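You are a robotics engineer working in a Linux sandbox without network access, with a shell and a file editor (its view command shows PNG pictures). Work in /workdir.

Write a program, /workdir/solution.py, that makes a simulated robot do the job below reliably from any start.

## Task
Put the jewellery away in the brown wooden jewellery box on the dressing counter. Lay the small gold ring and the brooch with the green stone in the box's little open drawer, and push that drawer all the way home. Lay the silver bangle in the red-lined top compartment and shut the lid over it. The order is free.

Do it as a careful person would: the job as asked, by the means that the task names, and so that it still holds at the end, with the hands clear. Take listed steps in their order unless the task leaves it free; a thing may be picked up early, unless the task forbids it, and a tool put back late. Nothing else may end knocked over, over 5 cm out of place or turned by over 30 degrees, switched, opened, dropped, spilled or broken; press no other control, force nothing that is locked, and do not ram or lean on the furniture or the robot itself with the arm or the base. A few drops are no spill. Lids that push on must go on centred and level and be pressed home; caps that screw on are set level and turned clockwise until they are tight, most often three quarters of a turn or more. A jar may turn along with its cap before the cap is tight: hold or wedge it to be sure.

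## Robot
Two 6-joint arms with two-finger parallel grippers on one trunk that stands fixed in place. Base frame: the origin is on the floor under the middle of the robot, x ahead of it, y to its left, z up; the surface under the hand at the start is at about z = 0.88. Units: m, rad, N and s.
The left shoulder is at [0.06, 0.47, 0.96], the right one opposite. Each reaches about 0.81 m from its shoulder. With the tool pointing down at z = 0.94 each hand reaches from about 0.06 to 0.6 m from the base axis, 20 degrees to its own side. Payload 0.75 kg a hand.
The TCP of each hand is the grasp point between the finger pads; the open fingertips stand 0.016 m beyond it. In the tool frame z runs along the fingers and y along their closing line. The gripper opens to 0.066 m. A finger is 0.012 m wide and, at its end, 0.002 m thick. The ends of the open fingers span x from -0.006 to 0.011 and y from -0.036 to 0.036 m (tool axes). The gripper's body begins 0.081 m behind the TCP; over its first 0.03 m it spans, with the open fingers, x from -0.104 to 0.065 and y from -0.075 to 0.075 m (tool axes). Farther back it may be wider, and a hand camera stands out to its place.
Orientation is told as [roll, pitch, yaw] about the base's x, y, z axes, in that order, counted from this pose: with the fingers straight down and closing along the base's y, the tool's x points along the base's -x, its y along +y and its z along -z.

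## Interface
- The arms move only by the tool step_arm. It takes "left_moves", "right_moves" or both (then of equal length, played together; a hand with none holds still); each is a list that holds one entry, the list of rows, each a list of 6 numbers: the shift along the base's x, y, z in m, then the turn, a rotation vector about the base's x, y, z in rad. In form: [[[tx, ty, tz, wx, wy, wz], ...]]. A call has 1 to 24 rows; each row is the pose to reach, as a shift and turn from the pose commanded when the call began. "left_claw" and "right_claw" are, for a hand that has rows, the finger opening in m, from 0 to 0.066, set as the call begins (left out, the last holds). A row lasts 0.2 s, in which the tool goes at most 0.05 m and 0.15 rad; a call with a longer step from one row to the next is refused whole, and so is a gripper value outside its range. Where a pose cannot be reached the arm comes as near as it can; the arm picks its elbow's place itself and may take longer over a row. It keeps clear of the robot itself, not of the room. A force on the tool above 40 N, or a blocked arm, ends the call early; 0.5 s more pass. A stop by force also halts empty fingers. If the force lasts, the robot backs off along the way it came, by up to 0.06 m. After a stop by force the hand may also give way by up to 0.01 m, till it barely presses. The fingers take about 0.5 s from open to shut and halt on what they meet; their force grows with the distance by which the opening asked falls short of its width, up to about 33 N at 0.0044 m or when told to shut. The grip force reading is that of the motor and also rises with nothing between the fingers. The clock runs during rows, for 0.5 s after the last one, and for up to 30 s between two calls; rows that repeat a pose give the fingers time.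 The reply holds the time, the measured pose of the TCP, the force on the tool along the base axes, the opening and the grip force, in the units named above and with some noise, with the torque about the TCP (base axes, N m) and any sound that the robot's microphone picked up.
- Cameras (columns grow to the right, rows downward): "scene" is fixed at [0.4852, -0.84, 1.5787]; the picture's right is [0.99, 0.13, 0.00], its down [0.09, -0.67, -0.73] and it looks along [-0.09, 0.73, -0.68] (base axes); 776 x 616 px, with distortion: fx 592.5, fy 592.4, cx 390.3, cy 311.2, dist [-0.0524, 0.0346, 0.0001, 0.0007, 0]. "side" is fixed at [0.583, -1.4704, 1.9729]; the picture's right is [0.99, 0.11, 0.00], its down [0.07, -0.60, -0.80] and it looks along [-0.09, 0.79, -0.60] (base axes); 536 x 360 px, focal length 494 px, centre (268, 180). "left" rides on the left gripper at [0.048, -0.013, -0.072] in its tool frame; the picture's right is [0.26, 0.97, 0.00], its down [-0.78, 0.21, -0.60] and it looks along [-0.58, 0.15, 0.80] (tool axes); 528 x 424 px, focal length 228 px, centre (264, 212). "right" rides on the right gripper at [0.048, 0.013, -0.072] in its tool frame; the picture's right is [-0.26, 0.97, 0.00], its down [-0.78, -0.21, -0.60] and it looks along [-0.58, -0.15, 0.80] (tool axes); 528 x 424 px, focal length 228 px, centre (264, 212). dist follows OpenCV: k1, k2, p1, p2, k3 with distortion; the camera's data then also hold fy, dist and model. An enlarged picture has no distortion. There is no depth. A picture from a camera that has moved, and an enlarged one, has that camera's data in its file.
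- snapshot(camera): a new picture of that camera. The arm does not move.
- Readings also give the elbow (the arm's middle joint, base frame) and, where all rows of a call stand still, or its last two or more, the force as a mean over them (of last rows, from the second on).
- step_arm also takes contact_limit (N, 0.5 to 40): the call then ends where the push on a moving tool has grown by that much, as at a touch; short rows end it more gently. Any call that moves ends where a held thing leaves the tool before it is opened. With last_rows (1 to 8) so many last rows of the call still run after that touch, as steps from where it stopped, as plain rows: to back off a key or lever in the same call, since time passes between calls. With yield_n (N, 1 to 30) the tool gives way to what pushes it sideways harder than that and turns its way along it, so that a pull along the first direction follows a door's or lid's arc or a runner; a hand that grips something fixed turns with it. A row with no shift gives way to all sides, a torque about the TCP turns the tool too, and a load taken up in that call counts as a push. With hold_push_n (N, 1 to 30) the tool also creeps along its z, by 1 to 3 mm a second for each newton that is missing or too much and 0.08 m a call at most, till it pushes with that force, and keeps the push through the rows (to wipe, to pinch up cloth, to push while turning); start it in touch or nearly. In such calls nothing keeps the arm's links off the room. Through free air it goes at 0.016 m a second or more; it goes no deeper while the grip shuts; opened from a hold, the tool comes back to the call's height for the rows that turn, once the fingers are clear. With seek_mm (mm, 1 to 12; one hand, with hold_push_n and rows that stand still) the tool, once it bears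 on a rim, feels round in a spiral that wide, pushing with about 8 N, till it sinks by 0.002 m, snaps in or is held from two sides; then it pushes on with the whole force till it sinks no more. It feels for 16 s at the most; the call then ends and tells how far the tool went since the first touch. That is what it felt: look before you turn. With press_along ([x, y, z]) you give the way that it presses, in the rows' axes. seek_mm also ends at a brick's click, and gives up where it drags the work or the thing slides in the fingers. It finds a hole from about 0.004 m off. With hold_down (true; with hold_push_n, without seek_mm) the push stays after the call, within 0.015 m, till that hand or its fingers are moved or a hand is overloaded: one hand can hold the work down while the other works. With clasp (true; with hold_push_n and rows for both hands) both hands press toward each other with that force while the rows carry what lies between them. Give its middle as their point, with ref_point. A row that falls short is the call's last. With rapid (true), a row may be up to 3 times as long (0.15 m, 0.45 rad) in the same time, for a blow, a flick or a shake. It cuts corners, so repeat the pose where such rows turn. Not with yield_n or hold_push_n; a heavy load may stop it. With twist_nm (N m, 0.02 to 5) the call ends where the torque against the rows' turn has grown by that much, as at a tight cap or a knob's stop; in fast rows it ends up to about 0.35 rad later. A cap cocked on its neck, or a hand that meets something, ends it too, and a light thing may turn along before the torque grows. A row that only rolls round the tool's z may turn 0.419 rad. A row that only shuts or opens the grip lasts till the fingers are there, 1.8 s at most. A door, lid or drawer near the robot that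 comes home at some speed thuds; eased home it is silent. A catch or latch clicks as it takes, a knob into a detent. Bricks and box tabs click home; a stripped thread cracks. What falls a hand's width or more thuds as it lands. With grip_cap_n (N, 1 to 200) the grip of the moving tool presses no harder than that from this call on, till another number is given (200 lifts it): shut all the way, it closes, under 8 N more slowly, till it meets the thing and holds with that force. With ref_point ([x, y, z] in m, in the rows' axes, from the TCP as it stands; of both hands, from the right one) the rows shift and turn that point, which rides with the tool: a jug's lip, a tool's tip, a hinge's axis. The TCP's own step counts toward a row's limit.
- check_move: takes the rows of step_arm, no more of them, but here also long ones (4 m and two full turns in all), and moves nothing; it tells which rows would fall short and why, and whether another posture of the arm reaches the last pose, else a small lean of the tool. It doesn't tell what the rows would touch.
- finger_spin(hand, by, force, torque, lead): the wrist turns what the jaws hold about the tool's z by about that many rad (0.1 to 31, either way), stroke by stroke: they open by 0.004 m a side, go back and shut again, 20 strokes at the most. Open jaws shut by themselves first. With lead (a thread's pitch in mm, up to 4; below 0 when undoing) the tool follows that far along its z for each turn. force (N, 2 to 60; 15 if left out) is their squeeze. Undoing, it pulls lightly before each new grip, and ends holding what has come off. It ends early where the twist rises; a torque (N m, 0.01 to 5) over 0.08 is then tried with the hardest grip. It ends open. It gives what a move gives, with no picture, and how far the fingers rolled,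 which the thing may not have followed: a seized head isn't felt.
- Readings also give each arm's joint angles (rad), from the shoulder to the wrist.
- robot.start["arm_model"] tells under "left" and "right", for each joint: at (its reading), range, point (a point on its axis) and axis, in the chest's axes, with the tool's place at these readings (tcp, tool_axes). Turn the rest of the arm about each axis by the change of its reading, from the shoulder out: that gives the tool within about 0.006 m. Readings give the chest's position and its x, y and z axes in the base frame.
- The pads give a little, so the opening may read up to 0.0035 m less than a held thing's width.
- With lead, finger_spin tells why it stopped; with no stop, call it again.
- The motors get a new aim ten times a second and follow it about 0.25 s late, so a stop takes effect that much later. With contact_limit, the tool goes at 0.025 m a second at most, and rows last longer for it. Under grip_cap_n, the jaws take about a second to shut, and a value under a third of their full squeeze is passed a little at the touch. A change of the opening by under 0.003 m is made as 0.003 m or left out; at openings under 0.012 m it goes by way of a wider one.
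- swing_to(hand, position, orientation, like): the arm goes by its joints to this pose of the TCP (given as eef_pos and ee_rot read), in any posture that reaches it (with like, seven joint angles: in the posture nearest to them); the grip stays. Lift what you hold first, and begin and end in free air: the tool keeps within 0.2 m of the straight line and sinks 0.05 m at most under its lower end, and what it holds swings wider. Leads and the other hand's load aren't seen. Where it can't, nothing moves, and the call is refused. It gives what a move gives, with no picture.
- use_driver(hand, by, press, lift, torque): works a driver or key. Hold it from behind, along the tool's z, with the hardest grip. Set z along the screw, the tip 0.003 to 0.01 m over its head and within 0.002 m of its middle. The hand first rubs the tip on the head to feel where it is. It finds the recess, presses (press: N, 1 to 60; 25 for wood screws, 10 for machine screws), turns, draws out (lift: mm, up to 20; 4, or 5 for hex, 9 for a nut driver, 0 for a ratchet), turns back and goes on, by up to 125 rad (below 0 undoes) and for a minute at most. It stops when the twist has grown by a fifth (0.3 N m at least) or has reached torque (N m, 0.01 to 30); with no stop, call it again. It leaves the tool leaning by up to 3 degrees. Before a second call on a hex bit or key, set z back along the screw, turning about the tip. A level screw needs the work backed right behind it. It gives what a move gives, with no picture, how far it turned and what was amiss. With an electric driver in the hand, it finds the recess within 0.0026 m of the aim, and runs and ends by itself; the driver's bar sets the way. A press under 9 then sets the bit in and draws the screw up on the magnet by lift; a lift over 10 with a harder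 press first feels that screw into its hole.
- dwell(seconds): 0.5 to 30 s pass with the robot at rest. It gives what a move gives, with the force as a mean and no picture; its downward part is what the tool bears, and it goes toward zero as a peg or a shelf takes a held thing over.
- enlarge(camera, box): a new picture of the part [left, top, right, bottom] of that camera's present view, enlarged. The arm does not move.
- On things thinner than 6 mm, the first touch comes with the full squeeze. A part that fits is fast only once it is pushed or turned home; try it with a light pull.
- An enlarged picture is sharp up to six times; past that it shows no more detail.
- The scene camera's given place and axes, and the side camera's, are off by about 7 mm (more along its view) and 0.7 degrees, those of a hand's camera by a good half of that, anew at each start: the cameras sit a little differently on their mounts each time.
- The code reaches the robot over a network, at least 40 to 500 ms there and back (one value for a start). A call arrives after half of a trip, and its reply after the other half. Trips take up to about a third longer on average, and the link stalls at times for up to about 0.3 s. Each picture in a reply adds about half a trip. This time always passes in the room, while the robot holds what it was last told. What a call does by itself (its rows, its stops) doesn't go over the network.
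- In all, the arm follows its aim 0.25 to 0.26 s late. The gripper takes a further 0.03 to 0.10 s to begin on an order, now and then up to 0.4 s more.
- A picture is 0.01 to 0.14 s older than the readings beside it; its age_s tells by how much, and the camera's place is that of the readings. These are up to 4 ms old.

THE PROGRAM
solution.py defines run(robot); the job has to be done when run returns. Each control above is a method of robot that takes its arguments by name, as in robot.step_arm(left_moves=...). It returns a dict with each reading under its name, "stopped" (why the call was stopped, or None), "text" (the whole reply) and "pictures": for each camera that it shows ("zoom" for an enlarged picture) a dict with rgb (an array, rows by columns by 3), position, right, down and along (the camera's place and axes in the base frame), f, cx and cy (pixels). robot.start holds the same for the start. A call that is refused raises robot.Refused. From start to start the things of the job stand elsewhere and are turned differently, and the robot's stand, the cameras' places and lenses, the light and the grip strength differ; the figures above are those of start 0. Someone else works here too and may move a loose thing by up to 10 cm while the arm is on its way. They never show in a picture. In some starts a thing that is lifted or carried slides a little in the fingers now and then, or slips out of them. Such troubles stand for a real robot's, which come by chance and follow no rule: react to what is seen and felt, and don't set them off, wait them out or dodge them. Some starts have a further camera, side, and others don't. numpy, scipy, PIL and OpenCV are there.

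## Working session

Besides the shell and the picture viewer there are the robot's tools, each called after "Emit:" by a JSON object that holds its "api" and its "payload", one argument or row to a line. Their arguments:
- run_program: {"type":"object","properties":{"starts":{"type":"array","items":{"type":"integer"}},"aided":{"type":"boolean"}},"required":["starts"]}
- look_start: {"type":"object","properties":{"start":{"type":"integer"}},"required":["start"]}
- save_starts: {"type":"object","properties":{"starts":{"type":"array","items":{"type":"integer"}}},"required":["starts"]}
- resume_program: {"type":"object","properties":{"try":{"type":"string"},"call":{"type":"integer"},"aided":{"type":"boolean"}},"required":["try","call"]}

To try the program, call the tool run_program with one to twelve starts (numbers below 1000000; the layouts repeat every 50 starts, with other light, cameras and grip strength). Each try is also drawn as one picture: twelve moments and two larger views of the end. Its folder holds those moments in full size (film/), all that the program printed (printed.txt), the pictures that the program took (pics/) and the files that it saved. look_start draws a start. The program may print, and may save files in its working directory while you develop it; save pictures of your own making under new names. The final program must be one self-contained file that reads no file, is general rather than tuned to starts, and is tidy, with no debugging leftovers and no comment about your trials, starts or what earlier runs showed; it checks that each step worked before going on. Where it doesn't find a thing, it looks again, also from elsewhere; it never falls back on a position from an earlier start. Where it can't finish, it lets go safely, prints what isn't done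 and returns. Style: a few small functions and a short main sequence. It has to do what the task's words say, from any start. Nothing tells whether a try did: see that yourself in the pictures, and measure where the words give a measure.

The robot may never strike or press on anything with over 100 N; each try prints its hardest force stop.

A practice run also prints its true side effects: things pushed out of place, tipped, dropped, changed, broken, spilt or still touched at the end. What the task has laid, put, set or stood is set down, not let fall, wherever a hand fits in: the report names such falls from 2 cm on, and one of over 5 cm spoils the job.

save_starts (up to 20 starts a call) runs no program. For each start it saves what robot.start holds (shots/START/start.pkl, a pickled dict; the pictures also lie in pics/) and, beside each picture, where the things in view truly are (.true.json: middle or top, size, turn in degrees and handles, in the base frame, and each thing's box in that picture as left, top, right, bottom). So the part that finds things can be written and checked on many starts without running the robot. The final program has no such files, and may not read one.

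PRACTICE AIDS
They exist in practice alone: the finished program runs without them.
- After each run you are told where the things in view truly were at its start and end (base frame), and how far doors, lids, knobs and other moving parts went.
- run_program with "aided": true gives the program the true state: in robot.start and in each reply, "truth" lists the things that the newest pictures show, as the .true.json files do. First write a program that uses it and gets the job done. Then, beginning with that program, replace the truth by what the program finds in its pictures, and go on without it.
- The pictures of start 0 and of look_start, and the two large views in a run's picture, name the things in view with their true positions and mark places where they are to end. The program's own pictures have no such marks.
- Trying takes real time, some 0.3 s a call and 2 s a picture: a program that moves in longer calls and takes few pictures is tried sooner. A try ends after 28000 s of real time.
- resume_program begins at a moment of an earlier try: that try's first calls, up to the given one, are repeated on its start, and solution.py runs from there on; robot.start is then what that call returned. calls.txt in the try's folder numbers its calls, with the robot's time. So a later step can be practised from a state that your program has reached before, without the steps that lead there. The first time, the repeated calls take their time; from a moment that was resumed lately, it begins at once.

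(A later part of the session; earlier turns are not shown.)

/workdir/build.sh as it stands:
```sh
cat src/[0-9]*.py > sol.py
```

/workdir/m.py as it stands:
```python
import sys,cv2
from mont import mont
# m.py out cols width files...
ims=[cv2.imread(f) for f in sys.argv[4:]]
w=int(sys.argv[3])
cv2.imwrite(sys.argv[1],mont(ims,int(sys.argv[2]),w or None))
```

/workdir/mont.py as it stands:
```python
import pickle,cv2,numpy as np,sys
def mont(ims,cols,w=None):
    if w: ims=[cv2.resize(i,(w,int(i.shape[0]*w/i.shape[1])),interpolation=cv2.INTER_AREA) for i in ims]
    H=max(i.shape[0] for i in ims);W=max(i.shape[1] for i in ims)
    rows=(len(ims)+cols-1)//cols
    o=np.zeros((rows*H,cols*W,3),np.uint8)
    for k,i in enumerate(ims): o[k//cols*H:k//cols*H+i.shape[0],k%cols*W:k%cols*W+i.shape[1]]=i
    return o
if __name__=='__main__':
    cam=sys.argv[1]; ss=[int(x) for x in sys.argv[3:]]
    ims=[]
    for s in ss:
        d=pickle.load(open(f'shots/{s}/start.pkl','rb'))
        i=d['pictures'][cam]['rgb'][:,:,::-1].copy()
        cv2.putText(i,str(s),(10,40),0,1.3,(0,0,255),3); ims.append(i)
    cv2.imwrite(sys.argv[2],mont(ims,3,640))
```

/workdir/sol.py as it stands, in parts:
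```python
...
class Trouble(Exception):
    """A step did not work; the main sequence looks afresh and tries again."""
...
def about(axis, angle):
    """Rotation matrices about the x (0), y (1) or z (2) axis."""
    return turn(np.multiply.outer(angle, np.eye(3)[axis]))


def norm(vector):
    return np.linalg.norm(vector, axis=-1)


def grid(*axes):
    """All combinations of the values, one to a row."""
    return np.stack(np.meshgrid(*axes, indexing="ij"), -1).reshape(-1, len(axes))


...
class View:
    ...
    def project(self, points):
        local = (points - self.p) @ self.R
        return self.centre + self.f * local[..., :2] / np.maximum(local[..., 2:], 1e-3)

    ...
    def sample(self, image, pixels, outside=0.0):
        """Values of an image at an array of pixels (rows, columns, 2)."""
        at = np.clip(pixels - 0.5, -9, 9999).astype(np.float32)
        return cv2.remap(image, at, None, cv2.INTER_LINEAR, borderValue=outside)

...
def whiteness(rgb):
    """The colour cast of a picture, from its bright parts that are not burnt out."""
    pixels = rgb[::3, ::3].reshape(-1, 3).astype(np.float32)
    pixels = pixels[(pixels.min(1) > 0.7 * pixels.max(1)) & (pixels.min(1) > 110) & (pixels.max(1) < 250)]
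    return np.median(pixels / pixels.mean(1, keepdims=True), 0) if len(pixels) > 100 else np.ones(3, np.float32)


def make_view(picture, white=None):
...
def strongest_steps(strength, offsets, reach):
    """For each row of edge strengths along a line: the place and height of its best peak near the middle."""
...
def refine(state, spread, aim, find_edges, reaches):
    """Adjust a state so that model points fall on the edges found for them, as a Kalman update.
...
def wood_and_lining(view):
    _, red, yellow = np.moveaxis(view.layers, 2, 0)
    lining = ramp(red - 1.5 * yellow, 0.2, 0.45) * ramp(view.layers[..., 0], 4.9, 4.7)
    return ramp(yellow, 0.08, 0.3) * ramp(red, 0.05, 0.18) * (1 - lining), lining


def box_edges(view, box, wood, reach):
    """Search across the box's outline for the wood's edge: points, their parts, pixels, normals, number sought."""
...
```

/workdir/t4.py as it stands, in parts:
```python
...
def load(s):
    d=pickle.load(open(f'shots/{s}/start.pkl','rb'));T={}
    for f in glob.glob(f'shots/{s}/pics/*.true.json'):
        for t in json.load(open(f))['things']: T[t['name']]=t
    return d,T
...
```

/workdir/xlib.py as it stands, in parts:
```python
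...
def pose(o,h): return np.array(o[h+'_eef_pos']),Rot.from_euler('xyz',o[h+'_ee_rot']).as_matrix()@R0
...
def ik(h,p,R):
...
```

```bash
cd /workdir; cat > t7.py <<'E'
from t4 import *
for s in range(40):
    d,T=load(s);c=d['pictures']['scene']
    b=T.get('jewel box',{})
    print(s,np.array(c['position']),np.array(d['pictures']['side']['position']),'box',np.array(b.get('top',[0,0]))[:2],b.get('yaw',90)-90,'ring',np.array(T['ring']['centre'])[:2],np.array(d['right_eef_pos']),np.array(d['left_eef_pos']),d['chest position'][:2])
E
python3 t7.py; python3 - <<'E'
import sys;sys.path.insert(0,'/workdir')
import pickle,numpy as np
from xlib import *
np.set_printoptions(precision=1,suppress=True,linewidth=170)
for run in('004_start11','005_start0'):
  log=pickle.load(open(f'/workdir/runs/{run}/log.pkl','rb'));last={}
  for e in log:
    if e[0]!='move':continue
    h=e[1];qc=ik(h,e[2],e[3]);qm=ik(h,*pose(e[4],h))
    print(h[0],e[6],'%.1f'%e[4]['clock'],'dq',((qm-last.get(h,qm))*1e3).round(),'lag',((qc-qm)*1e3),e[4]['stopped'] or '');last[h]=qm
E
```

```text
0 [ 0.49 -0.84  1.58] [ 0.58 -1.47  1.97] box [0.4  0.03] -136.0 ring [ 0.57 -0.4 ] [ 0.28 -0.22  1.16] [0.3  0.47 1.16] [-0.0, 0.0]
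1 [-0.14  0.27  1.69] [-0.14 -0.7   2.  ] box [0.36 0.19] -197.0 ring [ 0.57 -0.2 ] [ 0.3  -0.47  1.16] [0.27 0.23 1.16] [-0.0001, -0.0002]
2 [ 0.56 -0.64  1.66] [0.39 0.61 1.66] box [0.4  0.24] -154.0 ring [ 0.57 -0.29] [ 0.28 -0.09  1.16] [0.29 0.2  1.16] [0.0001, 0.0]
3 [ 0.73 -0.63  1.58] [0.45 0.86 1.79] box [0.33 0.15] -123.0 ring [ 0.57 -0.29] [ 0.26 -0.13  1.18] [0.28 0.09 1.16] [-0.0001, -0.0]
4 [0.83 0.38 1.58] [0.42 0.76 1.93] box [0.33 0.14] -260.0 ring [ 0.57 -0.2 ] [ 0.28 -0.09  1.16] [0.29 0.2  1.16] [0.0001, -0.0]
5 [0.77 0.47 1.74] [ 0.78 -0.44  1.74] box [ 0.33 -0.07] 0.0 ring [ 0.53 -0.34] [ 0.27 -0.22  1.16] [0.3  0.47 1.16] [0.0, -0.0002]
6 [-0.08 -0.37  1.85] [ 0.62 -0.78  1.54] box [0.36 0.02] -151.0 ring [ 0.57 -0.34] [ 0.28 -0.22  1.16] [0.3  0.47 1.16] [-0.0, 0.0001]
7 [0.77 0.22 1.71] [0.44 0.68 1.98] box [0.31 0.15] 16.0 ring [ 0.53 -0.24] [ 0.3  -0.47  1.16] [0.26 0.12 1.16] [-0.0, -0.0002]
8 [-0.15 -0.57  1.72] [0.18 0.63 1.81] box [0.29 0.04] -190.0 ring [ 0.53 -0.34] [ 0.31 -0.18  1.16] [0.3  0.47 1.16] [-0.0, -0.0001]
9 [ 0.48 -0.67  1.71] [0.14 0.91 1.73] box [0.41 0.21] -146.0 ring [ 0.57 -0.29] [ 0.3  -0.47  1.16] [0.26 0.14 1.16] [-0.0001, -0.0001]
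10 [ 0.64 -0.44  1.6 ] [0.62 0.59 1.42] box [0.29 0.14] 6.0 ring [ 0.53 -0.14] [ 0.28 -0.08  1.16] [0.26 0.14 1.16] [0.0001, 0.0001]
11 [0.28 0.57 1.46] [ 0.62 -0.76  1.53] box [0.34 0.03] 45.0 ring [ 0.53 -0.34] [ 0.29 -0.21  1.16] [0.28 0.09 1.15] [0.0001, 0.0]
12 [0.66 0.73 1.59] [ 0.62 -0.77  1.52] box [ 0.36 -0.01] 28.0 ring [ 0.53 -0.34] [ 0.29 -0.2   1.16] [0.3  0.47 1.16] [0.0, -0.0002]
13 [0.28 0.69 1.75] [ 0.67 -0.78  1.56] box [ 0.31 -0.04] 64.0 ring [ 0.53 -0.4 ] [ 0.27 -0.23  1.16] [0.3  0.47 1.16] [0.0001, -0.0]
14 [ 0.03 -0.58  1.71] [ 0.59 -0.72  1.54] box [ 0.35 -0.02] -150.0 ring [ 0.53 -0.29] [ 0.33 -0.3   1.16] [0.3  0.47 1.16] [0.0001, 0.0001]
15 [0.63 0.64 1.67] [0.01 0.66 1.67] box [0.29 0.03] -270.0 ring [ 0.53 -0.29] [ 0.23 -0.67  1.15] [0.3  0.47 1.16] [0.0, 0.0001]
16 [0.67 0.75 1.52] [0.4  1.4  2.02] box [ 0.32 -0.06] 86.0 ring [ 0.53 -0.34] [ 0.27 -0.23  1.16] [0.3  0.47 1.16] [0.0, 0.0002]
17 [-0.11 -0.59  1.7 ] [ 0.71 -0.57  1.7 ] box [0.27 0.09] -74.0 ring [ 0.53 -0.4 ] [ 0.28 -0.22  1.16] [0.28 0.07 1.15] [-0.0001, -0.0]
18 [-0.07  0.49  1.58] [-0.04 -0.56  1.58] box [0.31 0.17] -185.0 ring [ 0.57 -0.2 ] [ 0.28 -0.08  1.16] [0.3  0.19 1.16] [0.0001, -0.0001]
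19 [ 0.61 -0.65  1.64] [0.7  0.38 1.64] box [0.32 0.17] -13.0 ring [ 0.53 -0.14] [ 0.3  -0.47  1.16] [0.31 0.17 1.16] [0.0002, -0.0]
20 [ 0.53 -0.71  1.64] [0.52 0.52 1.64] box [0.41 0.19] -159.0 ring [ 0.68 -0.2 ] [ 0.3  -0.47  1.16] [0.26 0.13 1.16] [0.0, 0.0002]
21 [0.74 0.43 1.54] [ 0.79 -0.29  1.78] box [0.28 0.07] -250.0 ring [ 0.53 -0.4 ] [ 0.31 -0.18  1.16] [0.28 0.08 1.16] [0.0001, 0.0001]
22 [0.59 0.62 1.51] [ 0.65 -0.78  1.51] box [0.31 0.18] 32.0 ring [ 0.57 -0.2 ] [ 0.3  -0.47  1.16] [0.3  0.18 1.16] [-0.0001, 0.0001]
23 [0.46 0.47 1.72] [-0.26  0.33  1.56] box [0.32 0.17] 67.0 ring [ 0.57 -0.2 ] [ 0.3  -0.47  1.16] [0.29 0.2  1.16] [0.0001, -0.0002]
24 [ 0.72 -0.56  1.76] [-0.21 -0.4   1.82] box [0.27 0.07] -33.0 ring [ 0.53 -0.4 ] [ 0.28 -0.22  1.16] [0.3  0.47 1.16] [-0.0001, -0.0001]
25 [ 0.26 -0.81  1.75] [0.58 0.28 1.82] box [0.35 0.17] -144.0 ring [ 0.57 -0.29] [ 0.26 -0.65  1.15] [0.26 0.12 1.16] [-0.0002, -0.0]
26 [0.35 0.61 1.82] [ 0.67 -0.46  1.82] box [ 0.32 -0.05] -170.0 ring [ 0.53 -0.34] [ 0.28 -0.31  1.16] [0.3  0.47 1.16] [0.0, 0.0]
27 [0.34 0.86 1.75] [-0.22 -0.59  1.55] box [0.34 0.09] -201.0 ring [ 0.53 -0.34] [ 0.26 -0.12  1.16] [0.27 0.1  1.16] [-0.0, 0.0]
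28 [ 0.4  -0.63  1.74] [0.41 0.5  1.73] box [0.28 0.23] 17.0 ring [ 0.53 -0.24] [ 0.3  -0.47  1.16] [0.3  0.19 1.16] [-0.0002, -0.0001]
29 [-0.16  0.43  1.54] [0.38 0.88 1.73] box [0.32 0.14] -218.0 ring [ 0.53 -0.14] [ 0.3  -0.47  1.16] [0.3  0.19 1.16] [0.0001, -0.0]
30 [0.81 0.11 1.74] [-0.13  0.31  1.62] box [0.38 0.12] -246.0 ring [ 0.57 -0.2 ] [ 0.3  -0.47  1.16] [0.29 0.2  1.16] [0.0001, -0.0]
31 [0.57 0.45 1.64] [ 0.78 -0.6   1.9 ] box [0.34 0.16] -12.0 ring [ 0.53 -0.14] [ 0.28 -0.08  1.15] [0.26 0.12 1.15] [-0.0001, 0.0001]
32 [ 0.76 -0.14  1.71] [0.49 0.45 1.71] box [0.36 0.2 ] -33.0 ring [ 0.53 -0.14] [ 0.28 -0.09  1.16] [0.29 0.21 1.16] [0.0001, -0.0001]
33 [ 0.72 -0.44  1.72] [-0.12 -0.41  1.75] box [0.29 0.09] -117.0 ring [ 0.53 -0.34] [ 0.28 -0.22  1.19] [0.28 0.08 1.16] [-0.0001, -0.0001]
34 [ 0.28 -1.17  1.68] [0.35 0.53 1.53] box [0.39 0.11] -176.0 ring [ 0.53 -0.4 ] [ 0.26 -0.12  1.16] [0.28 0.08 1.16] [-0.0, 0.0]
35 [0.8  0.44 1.96] [ 0.4  -0.79  1.56] box [0.36 0.09] -69.0 ring [ 0.53 -0.34] [ 0.31 -0.18  1.16] [0.28 0.09 1.16] [-0.0001, -0.0001]
36 [ 0.76 -0.31  1.76] [0.52 0.38 1.72] box [0.3  0.11] 22.0 ring [ 0.53 -0.34] [ 0.27 -0.11  1.16] [0.26 0.12 1.16] [0.0, 0.0001]
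37 [ 0.03 -0.51  1.76] [ 0.82 -0.17  1.76] box [0.33 0.17] -143.0 ring [ 0.57 -0.29] [ 0.28 -0.09  1.16] [0.27 0.11 1.16] [0.0001, 0.0]
38 [0.6  0.65 1.75] [-0.31 -0.71  1.99] box [0.35 0.01] -259.0 ring [ 0.57 -0.4 ] [ 0.29 -0.2   1.16] [0.3  0.47 1.16] [0.0002, -0.0001]
39 [-0.07 -0.64  1.67] [ 0.52 -0.77  1.58] box [0.29 0.08] -61.0 ring [ 0.53 -0.34] [ 0.31 -0.18  1.16] [0.3  0.47 1.16] [0.0001, 0.0001]
l 17 4.0 dq [0. 0. 0. 0. 0. 0.] lag [-22.7 -17.3  19.1  22.5 -18.2 -13.7] 
r 14 7.4 dq [0. 0. 0. 0. 0. 0.] lag [  9.  -12.5   3.  -15.1  -4.5   3.2] 
l 11 10.4 dq [-1009.   424.  -284.     4.  -154.   -12.] lag [-10.1   9.5  -2.8  18.6  -9.8  -1.7] 
l 3 11.7 dq [  -1. -132.  264.    1. -209.    7.] lag [ -9.2 -17.4   8.9  17.7 -18.6  -8.6] 
l 3 12.9 dq [ -0. -90.  32.  -0.  46.  -0.] lag [ -8.7 -18.6  15.   17.9 -11.6  -8.3] 
l 4 14.4 dq [   3.  248. -297.   -2.  135.    1.] lag [-12.2  13.2  -9.   19.5  -4.5  -9. ] 
l 12 17.5 dq [  -12.    -7.    39.    22.  -316. -1210.] lag [ -0.2 -14.1  -5.2  -2.    2.3   0.7] 
l 14 21.2 dq [   -9.  -119.   234.    23.  -390. -1416.] lag [  8.9 -30.3  23.3 -25.5 -35.8  16.9] 
l 3 22.4 dq [  -2.   -4.  100.   12. -206.  -19.] lag [ 10.8 -16.5  17.7 -37.5 -34.4  36.2] 
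l 24 27.9 dq [  20.   71. -267.  -64.  495. 3086.] lag [ -9.6   4.5   3.1  26.5 -20.6  -9.7] 
l 8 30.1 dq [ -0.  46. -99.   6. 146. 757.] lag [ -9.6  -8.7  25.2  20.6 -43.5  -6.5] 
l 14 33.7 dq [ -13. -108.  252.   35. -413. 1382.] lag [  3.6 -36.3  35.9 -14.7 -57.7  11.4] 
l 24 39.2 dq [  750.  -369.   105.   -37.   731. -2119.] lag [-18.4 -22.5  17.1  22.  -22.2 -21.8] 
l 5 40.8 dq [ 273.   21.  -79.   -1.  133. -446.] lag [-22.2   0.5  16.8  23.  -15.9 -24.1] 
r 13 44.0 dq [1063.  701. -694.    0.  -19.    6.] lag [  6.5   0.9  -5.5 -15.1   2.6  -2.8] 
r 3 45.2 dq [   2. -172.  371.   -1. -266.   -1.] lag [  4.1 -37.7  18.8 -14.1 -16.   -2.2] 
r 3 46.5 dq [  -0. -102.   68.    0.   22.   -2.] lag [  4.5 -33.8  17.3 -14.3  -6.5  -0.2] 
r 4 48.1 dq [  -4.  304. -455.    3.  231.   -1.] lag [  8.1   6.3 -11.4 -17.1   3.    1.3] 
r 12 51.2 dq [    2.     9.     9.     1.  -273. -1201.] lag [  6.5 -51.4  55.5 -18.2 -51.8   2.6] 
r 14 54.7 dq [    8.  -179.   380.   -27.  -486. -1389.] lag [ -1.  -51.3  38.4   8.3 -49.   -8.5] 
r 3 55.9 dq [   2.   -3.  100.   -7. -193.    4.] lag [ -2.6 -46.   42.1  15.7 -62.8 -12.1] 
r 24 61.4 dq [  -7.   69. -288.   27.  472. 3016.] lag [  4.5  10.8 -23.3 -11.4  13.2  12.1] 
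r 8 63.6 dq [   5.   48. -107.  -18.  134.  767.] lag [ -0.3  12.7 -29.4   6.3  21.9   4.7] 
r 14 67.1 dq [   6. -122.  307.  -16. -426. 1420.] lag [ -6.1 -44.   26.7  22.7 -35.3 -14.9] 
r 24 72.5 dq [ -765.  -580.   381.    34.   660. -2172.] lag [  9.1 -18.4   1.5 -11.7  -0.5   5.3] 
r 5 74.1 dq [-311.   12.  -72.    3.  144. -448.] lag [  9.3   2.6   4.  -15.2  -3.8   5.4] 
r 24 5.4 dq [0. 0. 0. 0. 0. 0.] lag [ 21.5  20.6  10.3 -71.1  27.7  82.4] 
r 1 6.2 dq [-2.  2.  1.  0. -1.  0.] lag [ 23.5  18.8   9.7 -71.2  28.8  82.1] 
r 1 7.0 dq [ 0.  0.  1. -1. -0.  1.] lag [ 23.5  18.5   9.2 -69.9  29.1  80.6] 
r 15 10.6 dq [  11.    1.   13.  -66.   15. 1636.] lag [12.9 17.1 -3.6 -4.2 14.3 15.4] 
r 1 11.4 dq [ 0.  0.  1. -1. -0.  1.] lag [12.9 16.9 -4.1 -3.  14.6 14. ] 
r 1 12.7 dq [  1.   2.   0. -15.   3.  19.] lag [11.9 14.6 -4.5 11.7 11.4 -5.2] 
r 15 16.4 dq [   -1.   447.  -598.  1309.   819. -2031.] lag [ 12.4  12.4  -8.8 -10.2  -5.7  10.4] 
r 1 17.5 dq [ 3.  1. -1.  0.  0.  3.] lag [  9.   11.4  -7.3 -10.2  -6.1   7. ] 
r 1 18.9 dq [ 0. -1.  0. -0.  0.  0.] lag [  8.9  12.1  -7.8 -10.2  -6.4   6.9] 
r 1 20.0 dq [ 1. -0.  0.  0. -2.  1.] lag [  8.2  12.3  -8.  -10.2  -4.3   6.2] 
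r 1 21.2 dq [-0.  1. -1. -0.  2. -0.] lag [  8.4  11.7  -7.  -10.2  -6.8   6.3] 
r 4 22.8 dq [  -7. -127.  459.   19. -713.  -28.] lag [ 15.3  -3.2  -0.6 -29.7 -17.6  33.9] 
r 1 23.5 dq [ -0.  -1.  11.   3. -25.  -5.] lag [ 15.4   5.5  -4.4 -32.4  -7.5  38.5] 
r 1 24.3 dq [  0.   1.   5.  -0. -13.   1.] lag [ 15.3  12.6  -2.2 -32.3  -9.8  37.5] 
r 1 25.1 dq [  2.  -1.   9.  -3. -19.   3.] lag [ 13.3  22.1  -4.2 -29.1  -6.2  34.3] 
r 1 25.8 dq [ -2.   6.   6.   5. -11.  -6.] lag [ 15.   24.   -3.2 -34.5 -10.3  40.5] 
r 1 26.6 dq [ -0.  11.   5.   1. -16.  -2.] lag [ 15.5  21.8  -1.3 -35.6 -10.   42.2] 
r 1 27.4 dq [  1.   7.   9.   0. -16.   0.] lag [ 14.7  23.7  -3.7 -36.   -9.4  42.1] 
r 1 28.1 dq [ -2.  10.   7.   4. -18.  -7.] lag [ 16.6  22.8  -4.4 -40.1  -7.   49.6] 
r 1 29.0 dq [  0.  12.   8.  -4. -18.   4.] lag [ 16.1  20.2  -6.3 -36.1  -4.4  45.1] 
r 1 29.8 dq [ -1.   5.   7.   3. -16.  -5.] lag [ 17.4  24.6  -6.7 -39.1  -4.4  50. ] 
r 1 30.6 dq [ -1.  -2.   6.   1. -12.  -0.] lag [ 18.   36.6  -6.9 -39.8  -8.3  50.5] 
r 1 31.3 dq [ 1. -1.  3. -5. -6.  5.] lag [ 17.   47.2  -3.7 -35.3 -18.   45.7] 
r 1 32.3 dq [-4. -4.  3.  1. -7. -8.] lag [ 20.6  61.2  -1.3 -36.5 -26.3  53.8] stopped in row 1 (right hand): the force on the tool passed its limit at 52 N (the readings are from after the stop); the commanded pose is now the measured one
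r 1 33.0 dq [ 10.   7. -13. -33.  24.  47.] lag [ -3.8  15.   -6.7   7.7   6.7 -15.8] 
r 1 33.8 dq [ 0.  1. -0. -0. -1.  0.] lag [ -4.1  23.2  -0.3   8.2  -7.8 -16.5] 
r 1 34.6 dq [-1. -0. -1.  2.  2. -4.] lag [ -3.5  14.   -5.7   5.8   5.7 -12. ] 
r 1 35.4 dq [ 2.  0. -5. -2. 15.  3.] lag [ -5.2   4.3  -7.4   7.1   6.2 -14.6] 
r 1 36.1 dq [-1. -0. -3.  1. 15. -2.] lag [ -3.7  -4.7 -10.5   5.9   6.3 -12.2] 
r 1 37.0 dq [ -2.  -0. -11.   7.  20.  -7.] lag [ -2.1 -13.6  -6.5  -0.9   2.1  -4.8] 
r 1 37.8 dq [-4. -3. -4.  6. 16. -9.] lag [  2.1 -19.   -9.2  -7.3   1.1   4.5] 
r 1 38.5 dq [-1. -7. -8. -1. 16.  0.] lag [  3.4 -20.1  -8.4  -6.1   0.4   4.6] 
r 1 39.3 dq [  4.  -6. -11.  -4.  15.   9.] lag [ -0.4 -22.3  -5.   -2.3   0.3  -4. ] 
r 1 40.2 dq [-0. -8. -8.  1. 17. -3.] lag [ -0.3 -22.5  -4.5  -3.5  -1.1  -1. ] 
r 1 41.0 dq [ -0. -31. -36.  -1.  66.   1.] lag [ -0.2 -28.   -7.9  -3.4   8.9  -1.2] 
r 12 42.1 dq [  1.  -1.   0.  -2. -14.   2.] lag [  -0.9   99.3   96.6    1.9 -207.8   -7.4] stopped in row 3 (right hand): the force on the tool changed by as much as was asked; the commanded pose now lies on the row's line, as far along as the tool got
```

```bash
cd /workdir; df -h . | tail -1; ls runs/005_start0 runs/005_start0/pics; head -20 runs/005_start0/calls.txt | cut -c1-200; cat runs/005_start0/pics/*right*.json | head -c 900; cat solution.py; du -sh runs/*
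```

```text
/dev/vda        252G  1.7G   80G   3% /
runs/005_start0:
calls.txt
film
film.png
log.pkl
pics
printed.txt
solution.py

runs/005_start0/pics:
000_left.json
000_left.png
000_right.json
000_right.png
000_scene.json
000_scene.png
000_side.json
000_side.png
005_zoom.json
005_zoom.png
009_zoom.json
009_zoom.png
011_zoom.json
011_zoom.png
015_right.json
015_right.png
016_zoom.json
016_zoom.png
018_right.json
018_right.png
019_zoom.json
019_zoom.png
021_right.json
021_right.png
022_zoom.json
022_zoom.png
024_right.json
024_right.png
025_zoom.json
025_zoom.png
1 5.4 s step_arm
2 6.2 s step_arm
3 7.0 s step_arm
4 7.0 s enlarge
5 10.6 s step_arm
6 11.4 s step_arm
7 11.5 s enlarge
8 12.7 s step_arm
9 12.8 s enlarge
10 16.4 s step_arm
11 17.5 s step_arm
12 17.6 s snapshot
13 17.7 s enlarge
14 18.9 s step_arm
15 18.9 s snapshot
16 19.0 s enlarge
17 20.0 s step_arm
18 20.1 s snapshot
19 20.2 s enlarge
20 21.2 s step_arm
{"position": [0.2288, -0.2076, 1.2294], "right": [0.2553, 0.9668, -0.0071], "down": [0.7807, -0.2017, 0.5915], "along": [0.5705, -0.1565, -0.8063], "f": 228.4, "cx": 264.0, "cy": 212.0, "age_s": 0.108}{"position": [0.3464, -0.4, 1.0748], "right": [0.0602, 0.9981, 0.0112], "down": [0.8026, -0.0551, 0.594], "along": [0.5936, -0.0269, -0.8043], "f": 228.4, "cx": 264.0, "cy": 212.0, "age_s": 0.109}{"position": [0.3464, -0.3999, 1.075], "right": [0.06, 0.9982, 0.0109], "down": [0.8033, -0.0548, 0.5931], "along": [0.5926, -0.027, -0.805], "f": 228.4, "cx": 264.0, "cy": 212.0, "age_s": 0.107}{"position": [0.3465, -0.3997, 1.0749], "right": [0.0598, 0.9982, 0.0112], "down": [0.8025, -0.0547, 0.5942], "along": [0.5937, -0.0267, -0.8042], "f": 228.4, "cx": 264.0, "cy": 212.0, "age_s": 0.092}{"position": [0.3464, -0.3997, 1.075], "right": [0.0598, 0.9982, 0.0108], "down":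 [0.8033, -0.0545, 0.5931],import sys; sys.path.insert(0,'/workdir')
from xlib import *
def run(robot):
    log=[]
    np.set_printoptions(precision=1,suppress=True,linewidth=150)
    a=Arm(robot,'right',log); c=robot.start['pictures']['scene']
    p=np.array([.42,-.5,1.06]); mid=None
    ray=p+[-.04,0,.05]-c['position'];ray/=np.linalg.norm(ray)
    z=np.array([.8,-.3,-.5]);z-=ray*(z@ray);z/=np.linalg.norm(z)
    for name,y in(('y',ray),('x',np.cross(z,ray))):
        R=np.array([np.cross(y,z),y,z]).T
        a.go(p,R,hold=2)
        for w in(.066,0.0) if name=='x' else (.066,):
            a.claw(w); zoom(robot,log,'scene',p-z*.075,125,(name,w,pose(a.o,'right')))
    p=np.array([.40,-.40,1.0]);a.go(p,orient('right',p,0,0,0),hold=2)
    for w in(.066,.04,.02,0):
        a.claw(w);print(w,a.o['right_gripper_width'],a.o['right_finger_force']);a.snap(tag=w);a.snap([164,110,384,270],tag=w)
    p=np.array([.40,-.40,.93]);R=orient('right',p,.4,0,0);a.go(p,R)
    for k in range(14):
        o=a.go(a.p-[0,0,.004],R);m,mR=pose(o,'right');print(round(a.p[2],4),m*1e3,np.degrees(logr(mR@R.T)),o['right_contact_force'])
    for k in range(8):
        o=a.go(a.p+[0,0,.004],R);m,mR=pose(o,'right');print(round(a.p[2],4),m*1e3,np.degrees(logr(mR@R.T)),o['right_contact_force'])
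    a.go(a.p+[0,0,.02],R)
    o=a.go(a.p-[0,0,.06],R,step=.005,contact_limit=4);print(o['text'][:60],o['stopped'],o['right_eef_pos'],o['right_contact_force'])
    o=robot.dwell(seconds=1);print(o['right_eef_pos'],o['right_contact_force'])
    pickle.dump(log,open('log.pkl','wb'))
17M	runs/003_start0
6.8M	runs/004_start0
31M	runs/004_start11
31M	runs/004_start8
20M	runs/005_start0
```

```bash
cd /workdir; python3 m.py v/a.png 3 520 shots/0/pics/000_side.png shots/15/pics/000_side.png shots/34/pics/000_scene.png shots/16/pics/000_side.png shots/38/pics/000_side.png shots/0/pics/000_right.png
```

```text
(no output)
```

View /workdir/v/a.png

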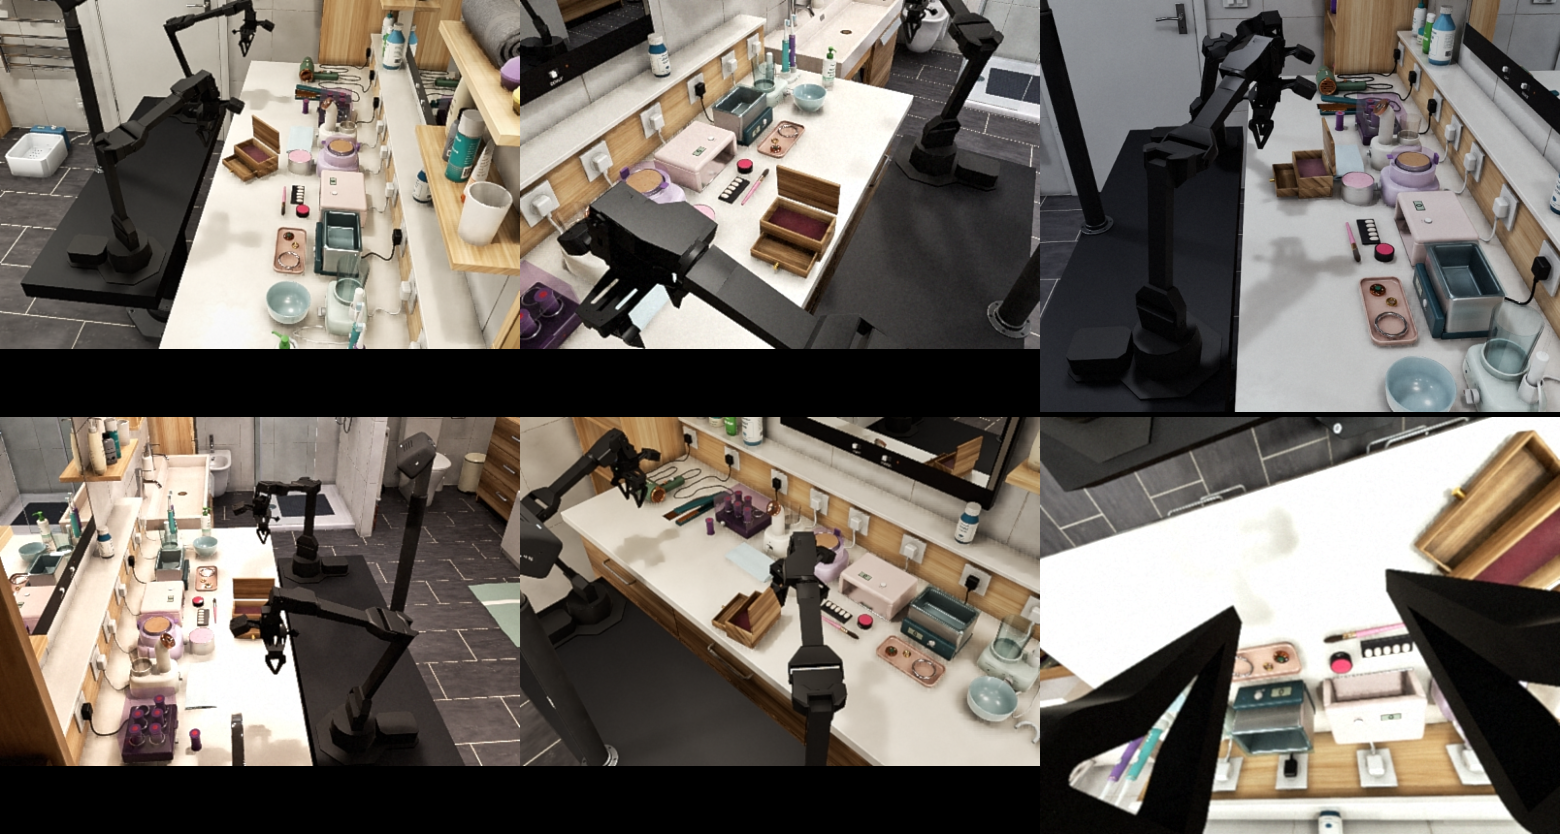

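```bash
cd /workdir; cat > src/50_arm.py <<'E'

# ---------------------------------------------------------------- the arms

UPPER_ARM, FOREARM = 0.30585, 0.3
TIP = np.array([0.0028, 0.0, 0.0155])
HAND = TIP + [0, 0, 0.1998]
DOWN = np.diag([-1.0, 1.0, -1.0])
FLANGE = about(1, np.pi / 2)
LOWEST = np.array([-2.0, -0.7, 0.4, -1.9, 0.35, -2.85])
HIGHEST = np.array([2.0, 1.35, 2.2, 1.9, 2.05, 2.85])
FRICTION = np.array([0.012, 0.038, 0.035, 0.040, 0.030, 0.024])
OPEN = 0.066
# Sections of a finger: way back from its tip, least and greatest x, inner and outer face from the pad.
FINGER = np.array([[0.0, -0.005, 0.005, 0.0, 0.0016],
                   [0.02, -0.012, 0.012, 0.002, 0.010],
                   [0.035, -0.018, 0.017, 0.003, 0.017],
                   [0.05, -0.024, 0.022, 0.0045, 0.022],
                   [0.068, -0.031, 0.027, 0.006, 0.026]])


def forward(q):
    """Elbow, wrist and tip as seen from the shoulder, and the tool's axes, for joint angles."""
    upper = about(2, q[..., 0]) @ about(1, q[..., 1])
    fore = upper @ about(1, q[..., 2] - np.pi / 2)
    R = fore @ about(0, q[..., 3]) @ about(1, q[..., 4]) @ about(0, q[..., 5]) @ FLANGE
    elbow = UPPER_ARM * upper[..., 2]
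    wrist = elbow + FOREARM * fore[..., 0]
    return elbow, wrist, wrist + R @ HAND, R


def inverse(p, R):
    """Joint angles for a pose as seen from the shoulder. The elbow is straight where it is out of reach."""
    x, y, z = np.moveaxis(p - R @ HAND, -1, 0)
    bend = np.arccos(np.clip((x * x + y * y + z * z - UPPER_ARM ** 2 - FOREARM ** 2) / (2 * UPPER_ARM * FOREARM), -1, 1))
    rise = np.arctan2(z, np.hypot(x, y)) + np.arctan2(FOREARM * np.sin(bend), UPPER_ARM + FOREARM * np.cos(bend))
    waist = np.arctan2(y, x)
    M = about(1, rise - bend) @ about(2, -waist) @ R @ FLANGE.T
    return np.stack([waist, np.pi / 2 - rise, bend, np.arctan2(M[..., 1, 0], -M[..., 2, 0]),
                     np.arccos(np.clip(M[..., 0, 0], -1, 1)), np.arctan2(M[..., 0, 1], M[..., 0, 2])], -1)


def finger_points(opening, pitch):
    """Points on the corners of both fingers, from the tip, in the tool's axes: (2, n, 3)."""
    back = np.linspace(0, FINGER[-1, 0], int(FINGER[-1, 0] / pitch) + 1)
    least, most, inner, outer = (np.interp(back, FINGER[:, 0], column) for column in FINGER.T[1:])
    one = np.concatenate([np.c_[x, y + opening / 2, -back] for x in (least, most) for y in (inner, outer)])
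    return np.array([one, one * [1, -1, 1]])


def hand_balls(opening, pitch):
    """Balls that make up a hand: their middles, from the tip, in the tool's axes, and their radii."""
    fingers = finger_points(opening, pitch).reshape(-1, 3)
    groups = [(fingers, 0.0),
              (grid([-0.012, 0.008], np.linspace(-0.064, 0.064, 9), [-0.102]), 0.016),
              (grid([-0.022, 0.018], [-0.03, 0, 0.03], [-0.102]), 0.017),
              (grid([0.051], [-0.012, 0.012], [-0.098]), 0.017),
              (grid([-0.075, -0.098], [-0.011, 0.011], [-0.115, -0.138]), 0.019),
              (grid([0.0], [0.0], [-0.14, -0.175, -0.215]), 0.042)]
    return np.concatenate([g for g, _ in groups]), np.concatenate([np.full(len(g), r) for g, r in groups])


class Arm:
    """One arm. Its joint angles q and its base are the true ones, as far as the pictures have told them."""

    def __init__(self, robot, name):
        self.robot, self.name = robot, name
        self.side = 1 if name == "left" else -1
        self.shoulder = np.array([0.06, 0.47 * self.side, 0.96])
        self.error = np.zeros(9)
        self.spread = np.diag(np.r_[0.025, 0.02, 0.02, 0.06, 0.06, 0.06, 0.012, 0.012, 0.004] ** 2)
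        self.lag, self.way = np.zeros(6), np.zeros(6)
        self.read(robot.start)
        self.aim, self.claw = self.reading, OPEN
        p, R = self.pose()
        view = make_view(robot.start["pictures"][name])
        self.lens_given, self.lens_axes = (view.p - p) @ R, R.T @ view.R
        self.lens, self.lens_spread = self.lens_given, np.eye(3) * 0.004 ** 2
        self.find_lens(view)

    @property
    def q(self):
        return self.reading + self.error[:6]

    @property
    def base(self):
        return self.shoulder + self.error[6:]

    def pose(self, q=None):
        _, _, p, R = forward(self.q if q is None else q)
        return self.base + p, R

    def joints(self, p, R):
        return inverse(p - self.base, R)

    def balls(self, q, opening, pitch=0.017):
        """Balls that make up the hand and the forearm at joint angles: their middles and radii."""
        elbow, wrist, p, R = forward(q)
        hand, radii = hand_balls(opening, pitch)
        forearm = wrist[..., None, :] + np.linspace(0.12, 1, 8)[:, None] * (elbow - wrist)[..., None, :]
        hand = p[..., None, :] + hand @ np.swapaxes(R, -1, -2)
        return self.base + np.concatenate([hand, forearm], -2), np.r_[radii, np.full(8, 0.035)]

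    def read(self, reply):
        R = Rotation.from_euler("xyz", reply[self.name + "_ee_rot"]).as_matrix() @ DOWN
        self.reading = inverse(reply[self.name + "_eef_pos"] + R @ TIP - self.shoulder, R)
        self.opening = reply[self.name + "_gripper_width"]

    def reset_aim(self):
        """Command the present pose outright, so that the rows to come count from a known one."""
        _, _, p, R = forward(self.reading)
        self.aim = self.reading
        self.read(self.robot.swing_to(hand=self.name, position=(self.shoulder + p - R @ TIP).tolist(),
                                      orientation=Rotation.from_matrix(R @ DOWN).as_euler("xyz").tolist()))

    def send(self, aims, **options):
        """Command joint angles, one set to a row."""
        for first in range(0, len(aims), 24):
            _, _, p, R = forward(np.r_[[self.aim], aims[first:first + 24]])
            p = p - R @ TIP
            rows = np.c_[p[1:] - p[0], Rotation.from_matrix(R[1:] @ R[0].T).as_rotvec()]
            reply = self.robot.step_arm(**{self.name + "_moves": [rows.tolist()]}, **options)
            self.aim = aims[first:first + 24][-1]
            self.read(reply)
            if reply["stopped"]:
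                self.aim, self.way = self.reading, np.zeros(6)
                raise Trouble(f"the {self.name} arm was stopped: {reply['stopped']}")

    def move(self, path, speed=1.0, learn=True):
        """Follow joint angles. The aim leads each joint by its friction and by the lag seen so far."""
        here, aims = self.q, [self.aim]
        for q in path:
            self.way = np.where(np.abs(q - here) > 0.003, np.sign(q - here), self.way)
            lead = self.lag + 0.35 * FRICTION * self.way - self.error[:6]
            aims.extend(np.linspace(here, q, 8) + lead)
            here = q
        _, _, p, R = forward(np.array(aims))
        turns = Rotation.from_matrix(R[1:] @ np.swapaxes(R[:-1], 1, 2)).magnitude()
        clock = np.r_[0, np.cumsum(np.maximum(norm(np.diff(p, axis=0)) / 0.045, turns / 0.14))] / speed
        ticks = np.linspace(0, clock[-1], int(clock[-1]) + 2)[1:]
        self.send(np.array([np.interp(ticks, clock, joint) for joint in np.transpose(aims)]).T)
        if learn:
            self.lag = np.clip(self.lag + 0.8 * (here - self.q), -0.05, 0.05)

    def go(self, p, R, within=0.003, tries=4, speed=0.4):
        """Go a short way to a pose and correct until the tip is within so much of it."""
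        for _ in range(tries):
            self.move([self.joints(p, R)], speed)
            if norm(self.pose()[0] - p) < within:
                break

    def grip(self, opening):
        self.claw = opening
        self.send(np.array([self.aim] * 2), **{self.name + "_claw": opening})

    def place_view(self, view, error):
        """A view of the hand camera put where it is for a given error of the readings."""
        _, _, p, R = forward(self.reading + error[:6])
        return replace(view, p=self.shoulder + error[6:] + p + R @ self.lens, R=R @ self.lens_axes)

    def look(self, window=None):
        """A view from the hand camera, or of a window of it, with the fingers blanked out."""
        if window is None:
            picture = self.robot.snapshot(camera=self.name)["pictures"][self.name]
            self.white = whiteness(picture["rgb"])
        else:
            picture = self.robot.enlarge(camera=self.name, box=window)["pictures"]["zoom"]
        view = make_view(picture, self.white)
        R = view.R @ self.lens_axes.T
        self.reading = inverse(view.p - R @ self.lens_given - self.shoulder, R)
        on_hand = replace(view, p=self.lens, R=self.lens_axes)
        for finger in finger_points(self.opening, 0.017):
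            hull = cv2.convexHull(on_hand.project(finger).astype(np.int32))
            cv2.fillConvexPoly(view.clear, hull, 0)
            cv2.polylines(view.clear, [hull], True, 0, int(view.f / 30))
        return self.place_view(view, self.error)

    def find_lens(self, view):
        """Learn where the camera sits on the hand from the edges of the dark, empty fingers."""
        corners = np.array([[-0.0135, 0.0023, -0.0255], [-0.0049, 0, 0], [0.0049, 0, 0], [0.0049, 0.0015, 0],
                            [0.0093, 0.0102, -0.0205]]) + [0, self.opening / 2, 0]
        lines = np.array([np.linspace(corners[a], corners[b], 16)[2:-2] for a, b in ((0, 1), (1, 2), (3, 4))])
        lines = np.concatenate([lines, lines[:, ::-1] * [1, -1, 1]])
        light = np.exp(view.layers[..., 0])

        def aim(lens, points):
            return replace(view, p=lens, R=self.lens_axes).project(points)

        def find_edges(lens, reach):
            pixels = aim(lens, lines)
            normals = np.gradient(pixels, axis=1)[..., ::-1].reshape(-1, 2) * [-1, 1]
            normals /= norm(normals)[:, None]
            pixels, offsets = pixels.reshape(-1, 2), np.arange(-reach - 2, reach + 2.1, 0.5)
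            values = view.sample(light, pixels[:, None] + offsets[:, None] * normals[:, None])
            dark = ndimage.minimum_filter1d(values, 11, axis=1) < 65
            shift, height = strongest_steps(ndimage.gaussian_filter1d(values, 1.5, order=1, axis=1) * dark, offsets, reach)
            good = height > 6
            return lines.reshape(-1, 3)[good], (pixels + shift[:, None] * normals)[good], normals[good], len(good)

        lens, spread, share = refine(self.lens, self.lens_spread, aim, find_edges, (24, 14, 8, 4, 3))
        if share > 0.5:
            self.lens, self.lens_spread = lens, spread
        return share

    def fit_to_box(self, view, box, reaches):
        """Learn the error of the readings from a view of the box. Returns the share of its outline that fits."""
        wood = wood_and_lining(view)[0]

        def find_edges(error, reach):
            points, _, *edges = box_edges(self.place_view(view, error), box, wood, reach)
            return points, *edges

        drift = np.diag(np.r_[np.full(6, 0.004), np.full(3, 0.0015)] ** 2)
        error, spread, share = refine(self.error, self.spread + drift, lambda error, points:
                                      self.place_view(view, error).project(points), find_edges, reaches)
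        if share > 0.4:
            self.error, self.spread = error, spread
        return share
E
sh build.sh; cat > t8.py <<'E'
from sol import *
from t4 import load
from mont import mont
import xlib
np.set_printoptions(precision=1,suppress=True,linewidth=170)
class R: pass
ims=[];G=[]
for s in range(40):
    d,T=load(s);r=R();r.start=d;out=[]
    r.snapshot=lambda camera:d
    for h in('left','right'):
        a=Arm(r,h);l=a.lens.copy();a.lens,a.lens_spread=a.lens_given,np.eye(3)*.004**2
        sh=a.find_lens(make_view(d['pictures'][h]));out+=[h,a.lens_given*1e3,(a.lens-a.lens_given)*1e3,round(sh,2),np.sqrt(np.diag(a.lens_spread))*1e3]
        if s<3:
            v=a.look();im=d['pictures'][h]['rgb'][:,:,::-1].copy();im=(255*(im/255.)**.6).astype(np.uint8);im[cv2.Canny((v.clear*255).astype(np.uint8),50,100)>0]=(0,0,255);ims.append(im)
    print(s,*out)
print(a.reading*1e3,xlib.ik('right',*xlib.pose(d,'right'))*1e3)
cv2.imwrite('v/a.png',mont(ims,3))
E
python3 t8.py
```

```text
0 left [ 45.4 -12.5 -88.5] [0. 0. 0.] 0.0 [4. 4. 4.] right [ 45.9  12.5 -88.4] [0. 0. 0.] 0.0 [4. 4. 4.]
1 left [ 45.4 -12.6 -88.5] [0. 0. 0.] 0.0 [4. 4. 4.] right [ 46.4  12.3 -88.4] [0. 0. 0.] 0.0 [4. 4. 4.]
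2 left [ 46.2 -12.6 -88.4] [0. 0. 0.] 0.0 [4. 4. 4.] right [ 44.6  12.3 -88.3] [0. 0. 0.] 0.0 [4. 4. 4.]
3 left [ 45.5 -12.8 -88.2] [0. 0. 0.] 0.0 [4. 4. 4.] right [ 46.2  13.1 -88.2] [0. 0. 0.] 0.0 [4. 4. 4.]
4 left [ 46.1 -12.8 -88.2] [0. 0. 0.] 0.0 [4. 4. 4.] right [ 45.1  12.5 -88.4] [0. 0. 0.] 0.0 [4. 4. 4.]
5 left [ 45.8 -13.  -88.4] [0. 0. 0.] 0.0 [4. 4. 4.] right [ 44.5  12.5 -88.7] [0. 0. 0.] 0.0 [4. 4. 4.]
6 left [ 45.1 -12.4 -88.4] [0. 0. 0.] 0.0 [4. 4. 4.] right [ 46.4  12.8 -88.3] [0. 0. 0.] 0.0 [4. 4. 4.]
7 left [ 45.  -12.6 -88.4] [0. 0. 0.] 0.0 [4. 4. 4.] right [ 46.5  12.8 -88.5] [0. 0. 0.] 0.0 [4. 4. 4.]
8 left [ 45.3 -12.7 -88.6] [0. 0. 0.] 0.0 [4. 4. 4.] right [ 46.5  13.5 -88.2] [0. 0. 0.] 0.0 [4. 4. 4.]
9 left [ 45.9 -12.2 -88.3] [0. 0. 0.] 0.0 [4. 4. 4.] right [ 45.5  12.  -88.2] [0. 0. 0.] 0.0 [4. 4. 4.]
10 left [ 45.9 -12.4 -88.7] [0. 0. 0.] 0.0 [4. 4. 4.] right [ 45.1  12.3 -88.2] [0. 0. 0.] 0.0 [4. 4. 4.]
11 left [ 45.5 -12.5 -88.2] [0. 0. 0.] 0.0 [4. 4. 4.] right [ 45.6  12.2 -88.7] [0. 0. 0.] 0.0 [4. 4. 4.]
12 left [ 44.8 -12.7 -88.2] [0. 0. 0.] 0.0 [4. 4. 4.] right [ 46.3  13.3 -88.4] [0. 0. 0.] 0.0 [4. 4. 4.]
13 left [ 45.7 -12.4 -88.3] [0. 0. 0.] 0.0 [4. 4. 4.] right [ 45.9  12.2 -88.3] [0. 0. 0.] 0.0 [4. 4. 4.]
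14 left [ 45.3 -12.6 -88.3] [0. 0. 0.] 0.0 [4. 4. 4.] right [ 46.1  13.  -88.3] [0. 0. 0.] 0.0 [4. 4. 4.]
15 left [ 45.7 -13.6 -88.4] [0. 0. 0.] 0.0 [4. 4. 4.] right [ 44.6  13.6 -88.5] [0. 0. 0.] 0.0 [4. 4. 4.]
16 left [ 44.7 -12.5 -86.6] [0. 0. 0.] 0.0 [4. 4. 4.] right [ 43.9  12.2 -87.1] [0. 0. 0.] 0.0 [4. 4. 4.]
17 left [ 43.8 -13.1 -87. ] [0. 0. 0.] 0.0 [4. 4. 4.] right [ 45.5  13.4 -88.4] [0. 0. 0.] 0.0 [4. 4. 4.]
18 left [ 45.1 -12.5 -88. ] [0. 0. 0.] 0.0 [4. 4. 4.] right [ 46.2  12.8 -88. ] [0. 0. 0.] 0.0 [4. 4. 4.]
19 left [ 45.5 -12.4 -87.9] [0. 0. 0.] 0.0 [4. 4. 4.] right [ 45.8  12.  -88.1] [0. 0. 0.] 0.0 [4. 4. 4.]
20 left [ 45.4 -13.  -88.1] [0. 0. 0.] 0.0 [4. 4. 4.] right [ 45.4  13.7 -88.3] [0. 0. 0.] 0.0 [4. 4. 4.]
21 left [ 45.5 -12.5 -88.5] [0. 0. 0.] 0.0 [4. 4. 4.] right [ 46.1  12.3 -88.4] [0. 0. 0.] 0.0 [4. 4. 4.]
22 left [ 45.7 -12.5 -88.4] [0. 0. 0.] 0.0 [4. 4. 4.] right [ 45.3  11.8 -88.6] [0. 0. 0.] 0.0 [4. 4. 4.]
23 left [ 44.3 -12.5 -86.7] [0. 0. 0.] 0.0 [4. 4. 4.] right [ 45.4  13.6 -88.3] [0. 0. 0.] 0.0 [4. 4. 4.]
24 left [ 46.2 -12.6 -88.2] [0. 0. 0.] 0.0 [4. 4. 4.] right [ 44.8  12.2 -88.2] [0. 0. 0.] 0.0 [4. 4. 4.]
25 left [ 45.5 -12.6 -88.4] [0. 0. 0.] 0.0 [4. 4. 4.] right [ 46.2  12.  -88.5] [0. 0. 0.] 0.0 [4. 4. 4.]
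26 left [ 45.9 -12.4 -88.2] [0. 0. 0.] 0.0 [4. 4. 4.] right [ 45.1  12.  -88.3] [0. 0. 0.] 0.0 [4. 4. 4.]
27 left [ 45.5 -12.3 -88.2] [0. 0. 0.] 0.0 [4. 4. 4.] right [ 45.8  11.6 -88.6] [0. 0. 0.] 0.0 [4. 4. 4.]
28 left [ 45.7 -12.9 -88.3] [0. 0. 0.] 0.0 [4. 4. 4.] right [ 44.8  12.6 -88.5] [0. 0. 0.] 0.0 [4. 4. 4.]
29 left [ 45.9 -12.7 -88.3] [0. 0. 0.] 0.0 [4. 4. 4.] right [ 44.8  12.7 -88.2] [0. 0. 0.] 0.0 [4. 4. 4.]
30 left [ 45.3 -12.8 -88.2] [0. 0. 0.] 0.0 [4. 4. 4.] right [ 45.3  13.3 -88.2] [0. 0. 0.] 0.0 [4. 4. 4.]
31 left [ 45.4 -12.7 -88.3] [0. 0. 0.] 0.0 [4. 4. 4.] right [ 45.5  13.7 -88.1] [0. 0. 0.] 0.0 [4. 4. 4.]
32 left [ 45.3 -12.7 -88.3] [0. 0. 0.] 0.0 [4. 4. 4.] right [ 46.   12.7 -88.3] [0. 0. 0.] 0.0 [4. 4. 4.]
33 left [ 45.3 -13.  -88.2] [0. 0. 0.] 0.0 [4. 4. 4.] right [ 45.8  13.2 -88.2] [0. 0. 0.] 0.0 [4. 4. 4.]
34 left [ 45.7 -12.6 -88.2] [0. 0. 0.] 0.0 [4. 4. 4.] right [ 45.   12.3 -88.4] [0. 0. 0.] 0.0 [4. 4. 4.]
35 left [ 45.6 -13.2 -88.7] [0. 0. 0.] 0.0 [4. 4. 4.] right [ 44.9  13.6 -88.6] [0. 0. 0.] 0.0 [4. 4. 4.]
36 left [ 45.  -12.8 -88.4] [0. 0. 0.] 0.0 [4. 4. 4.] right [ 45.7  13.6 -88.3] [0. 0. 0.] 0.0 [4. 4. 4.]
37 left [ 45.1 -13.  -88.3] [0. 0. 0.] 0.0 [4. 4. 4.] right [ 46.1  13.3 -88.4] [0. 0. 0.] 0.0 [4. 4. 4.]
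38 left [ 45.2 -12.7 -88.4] [0. 0. 0.] 0.0 [4. 4. 4.] right [ 46.6  12.5 -88.4] [0. 0. 0.] 0.0 [4. 4. 4.]
39 left [ 45.  -13.1 -88.3] [0. 0. 0.] 0.0 [4. 4. 4.] right [ 45.4  13.8 -88.4] [0. 0. 0.] 0.0 [4. 4. 4.]
[ 869.3  347.9  854.     0.9 1949.5  869.6] [ 869.3  152.  1049.9    0.9 1949.5  869.6]
```

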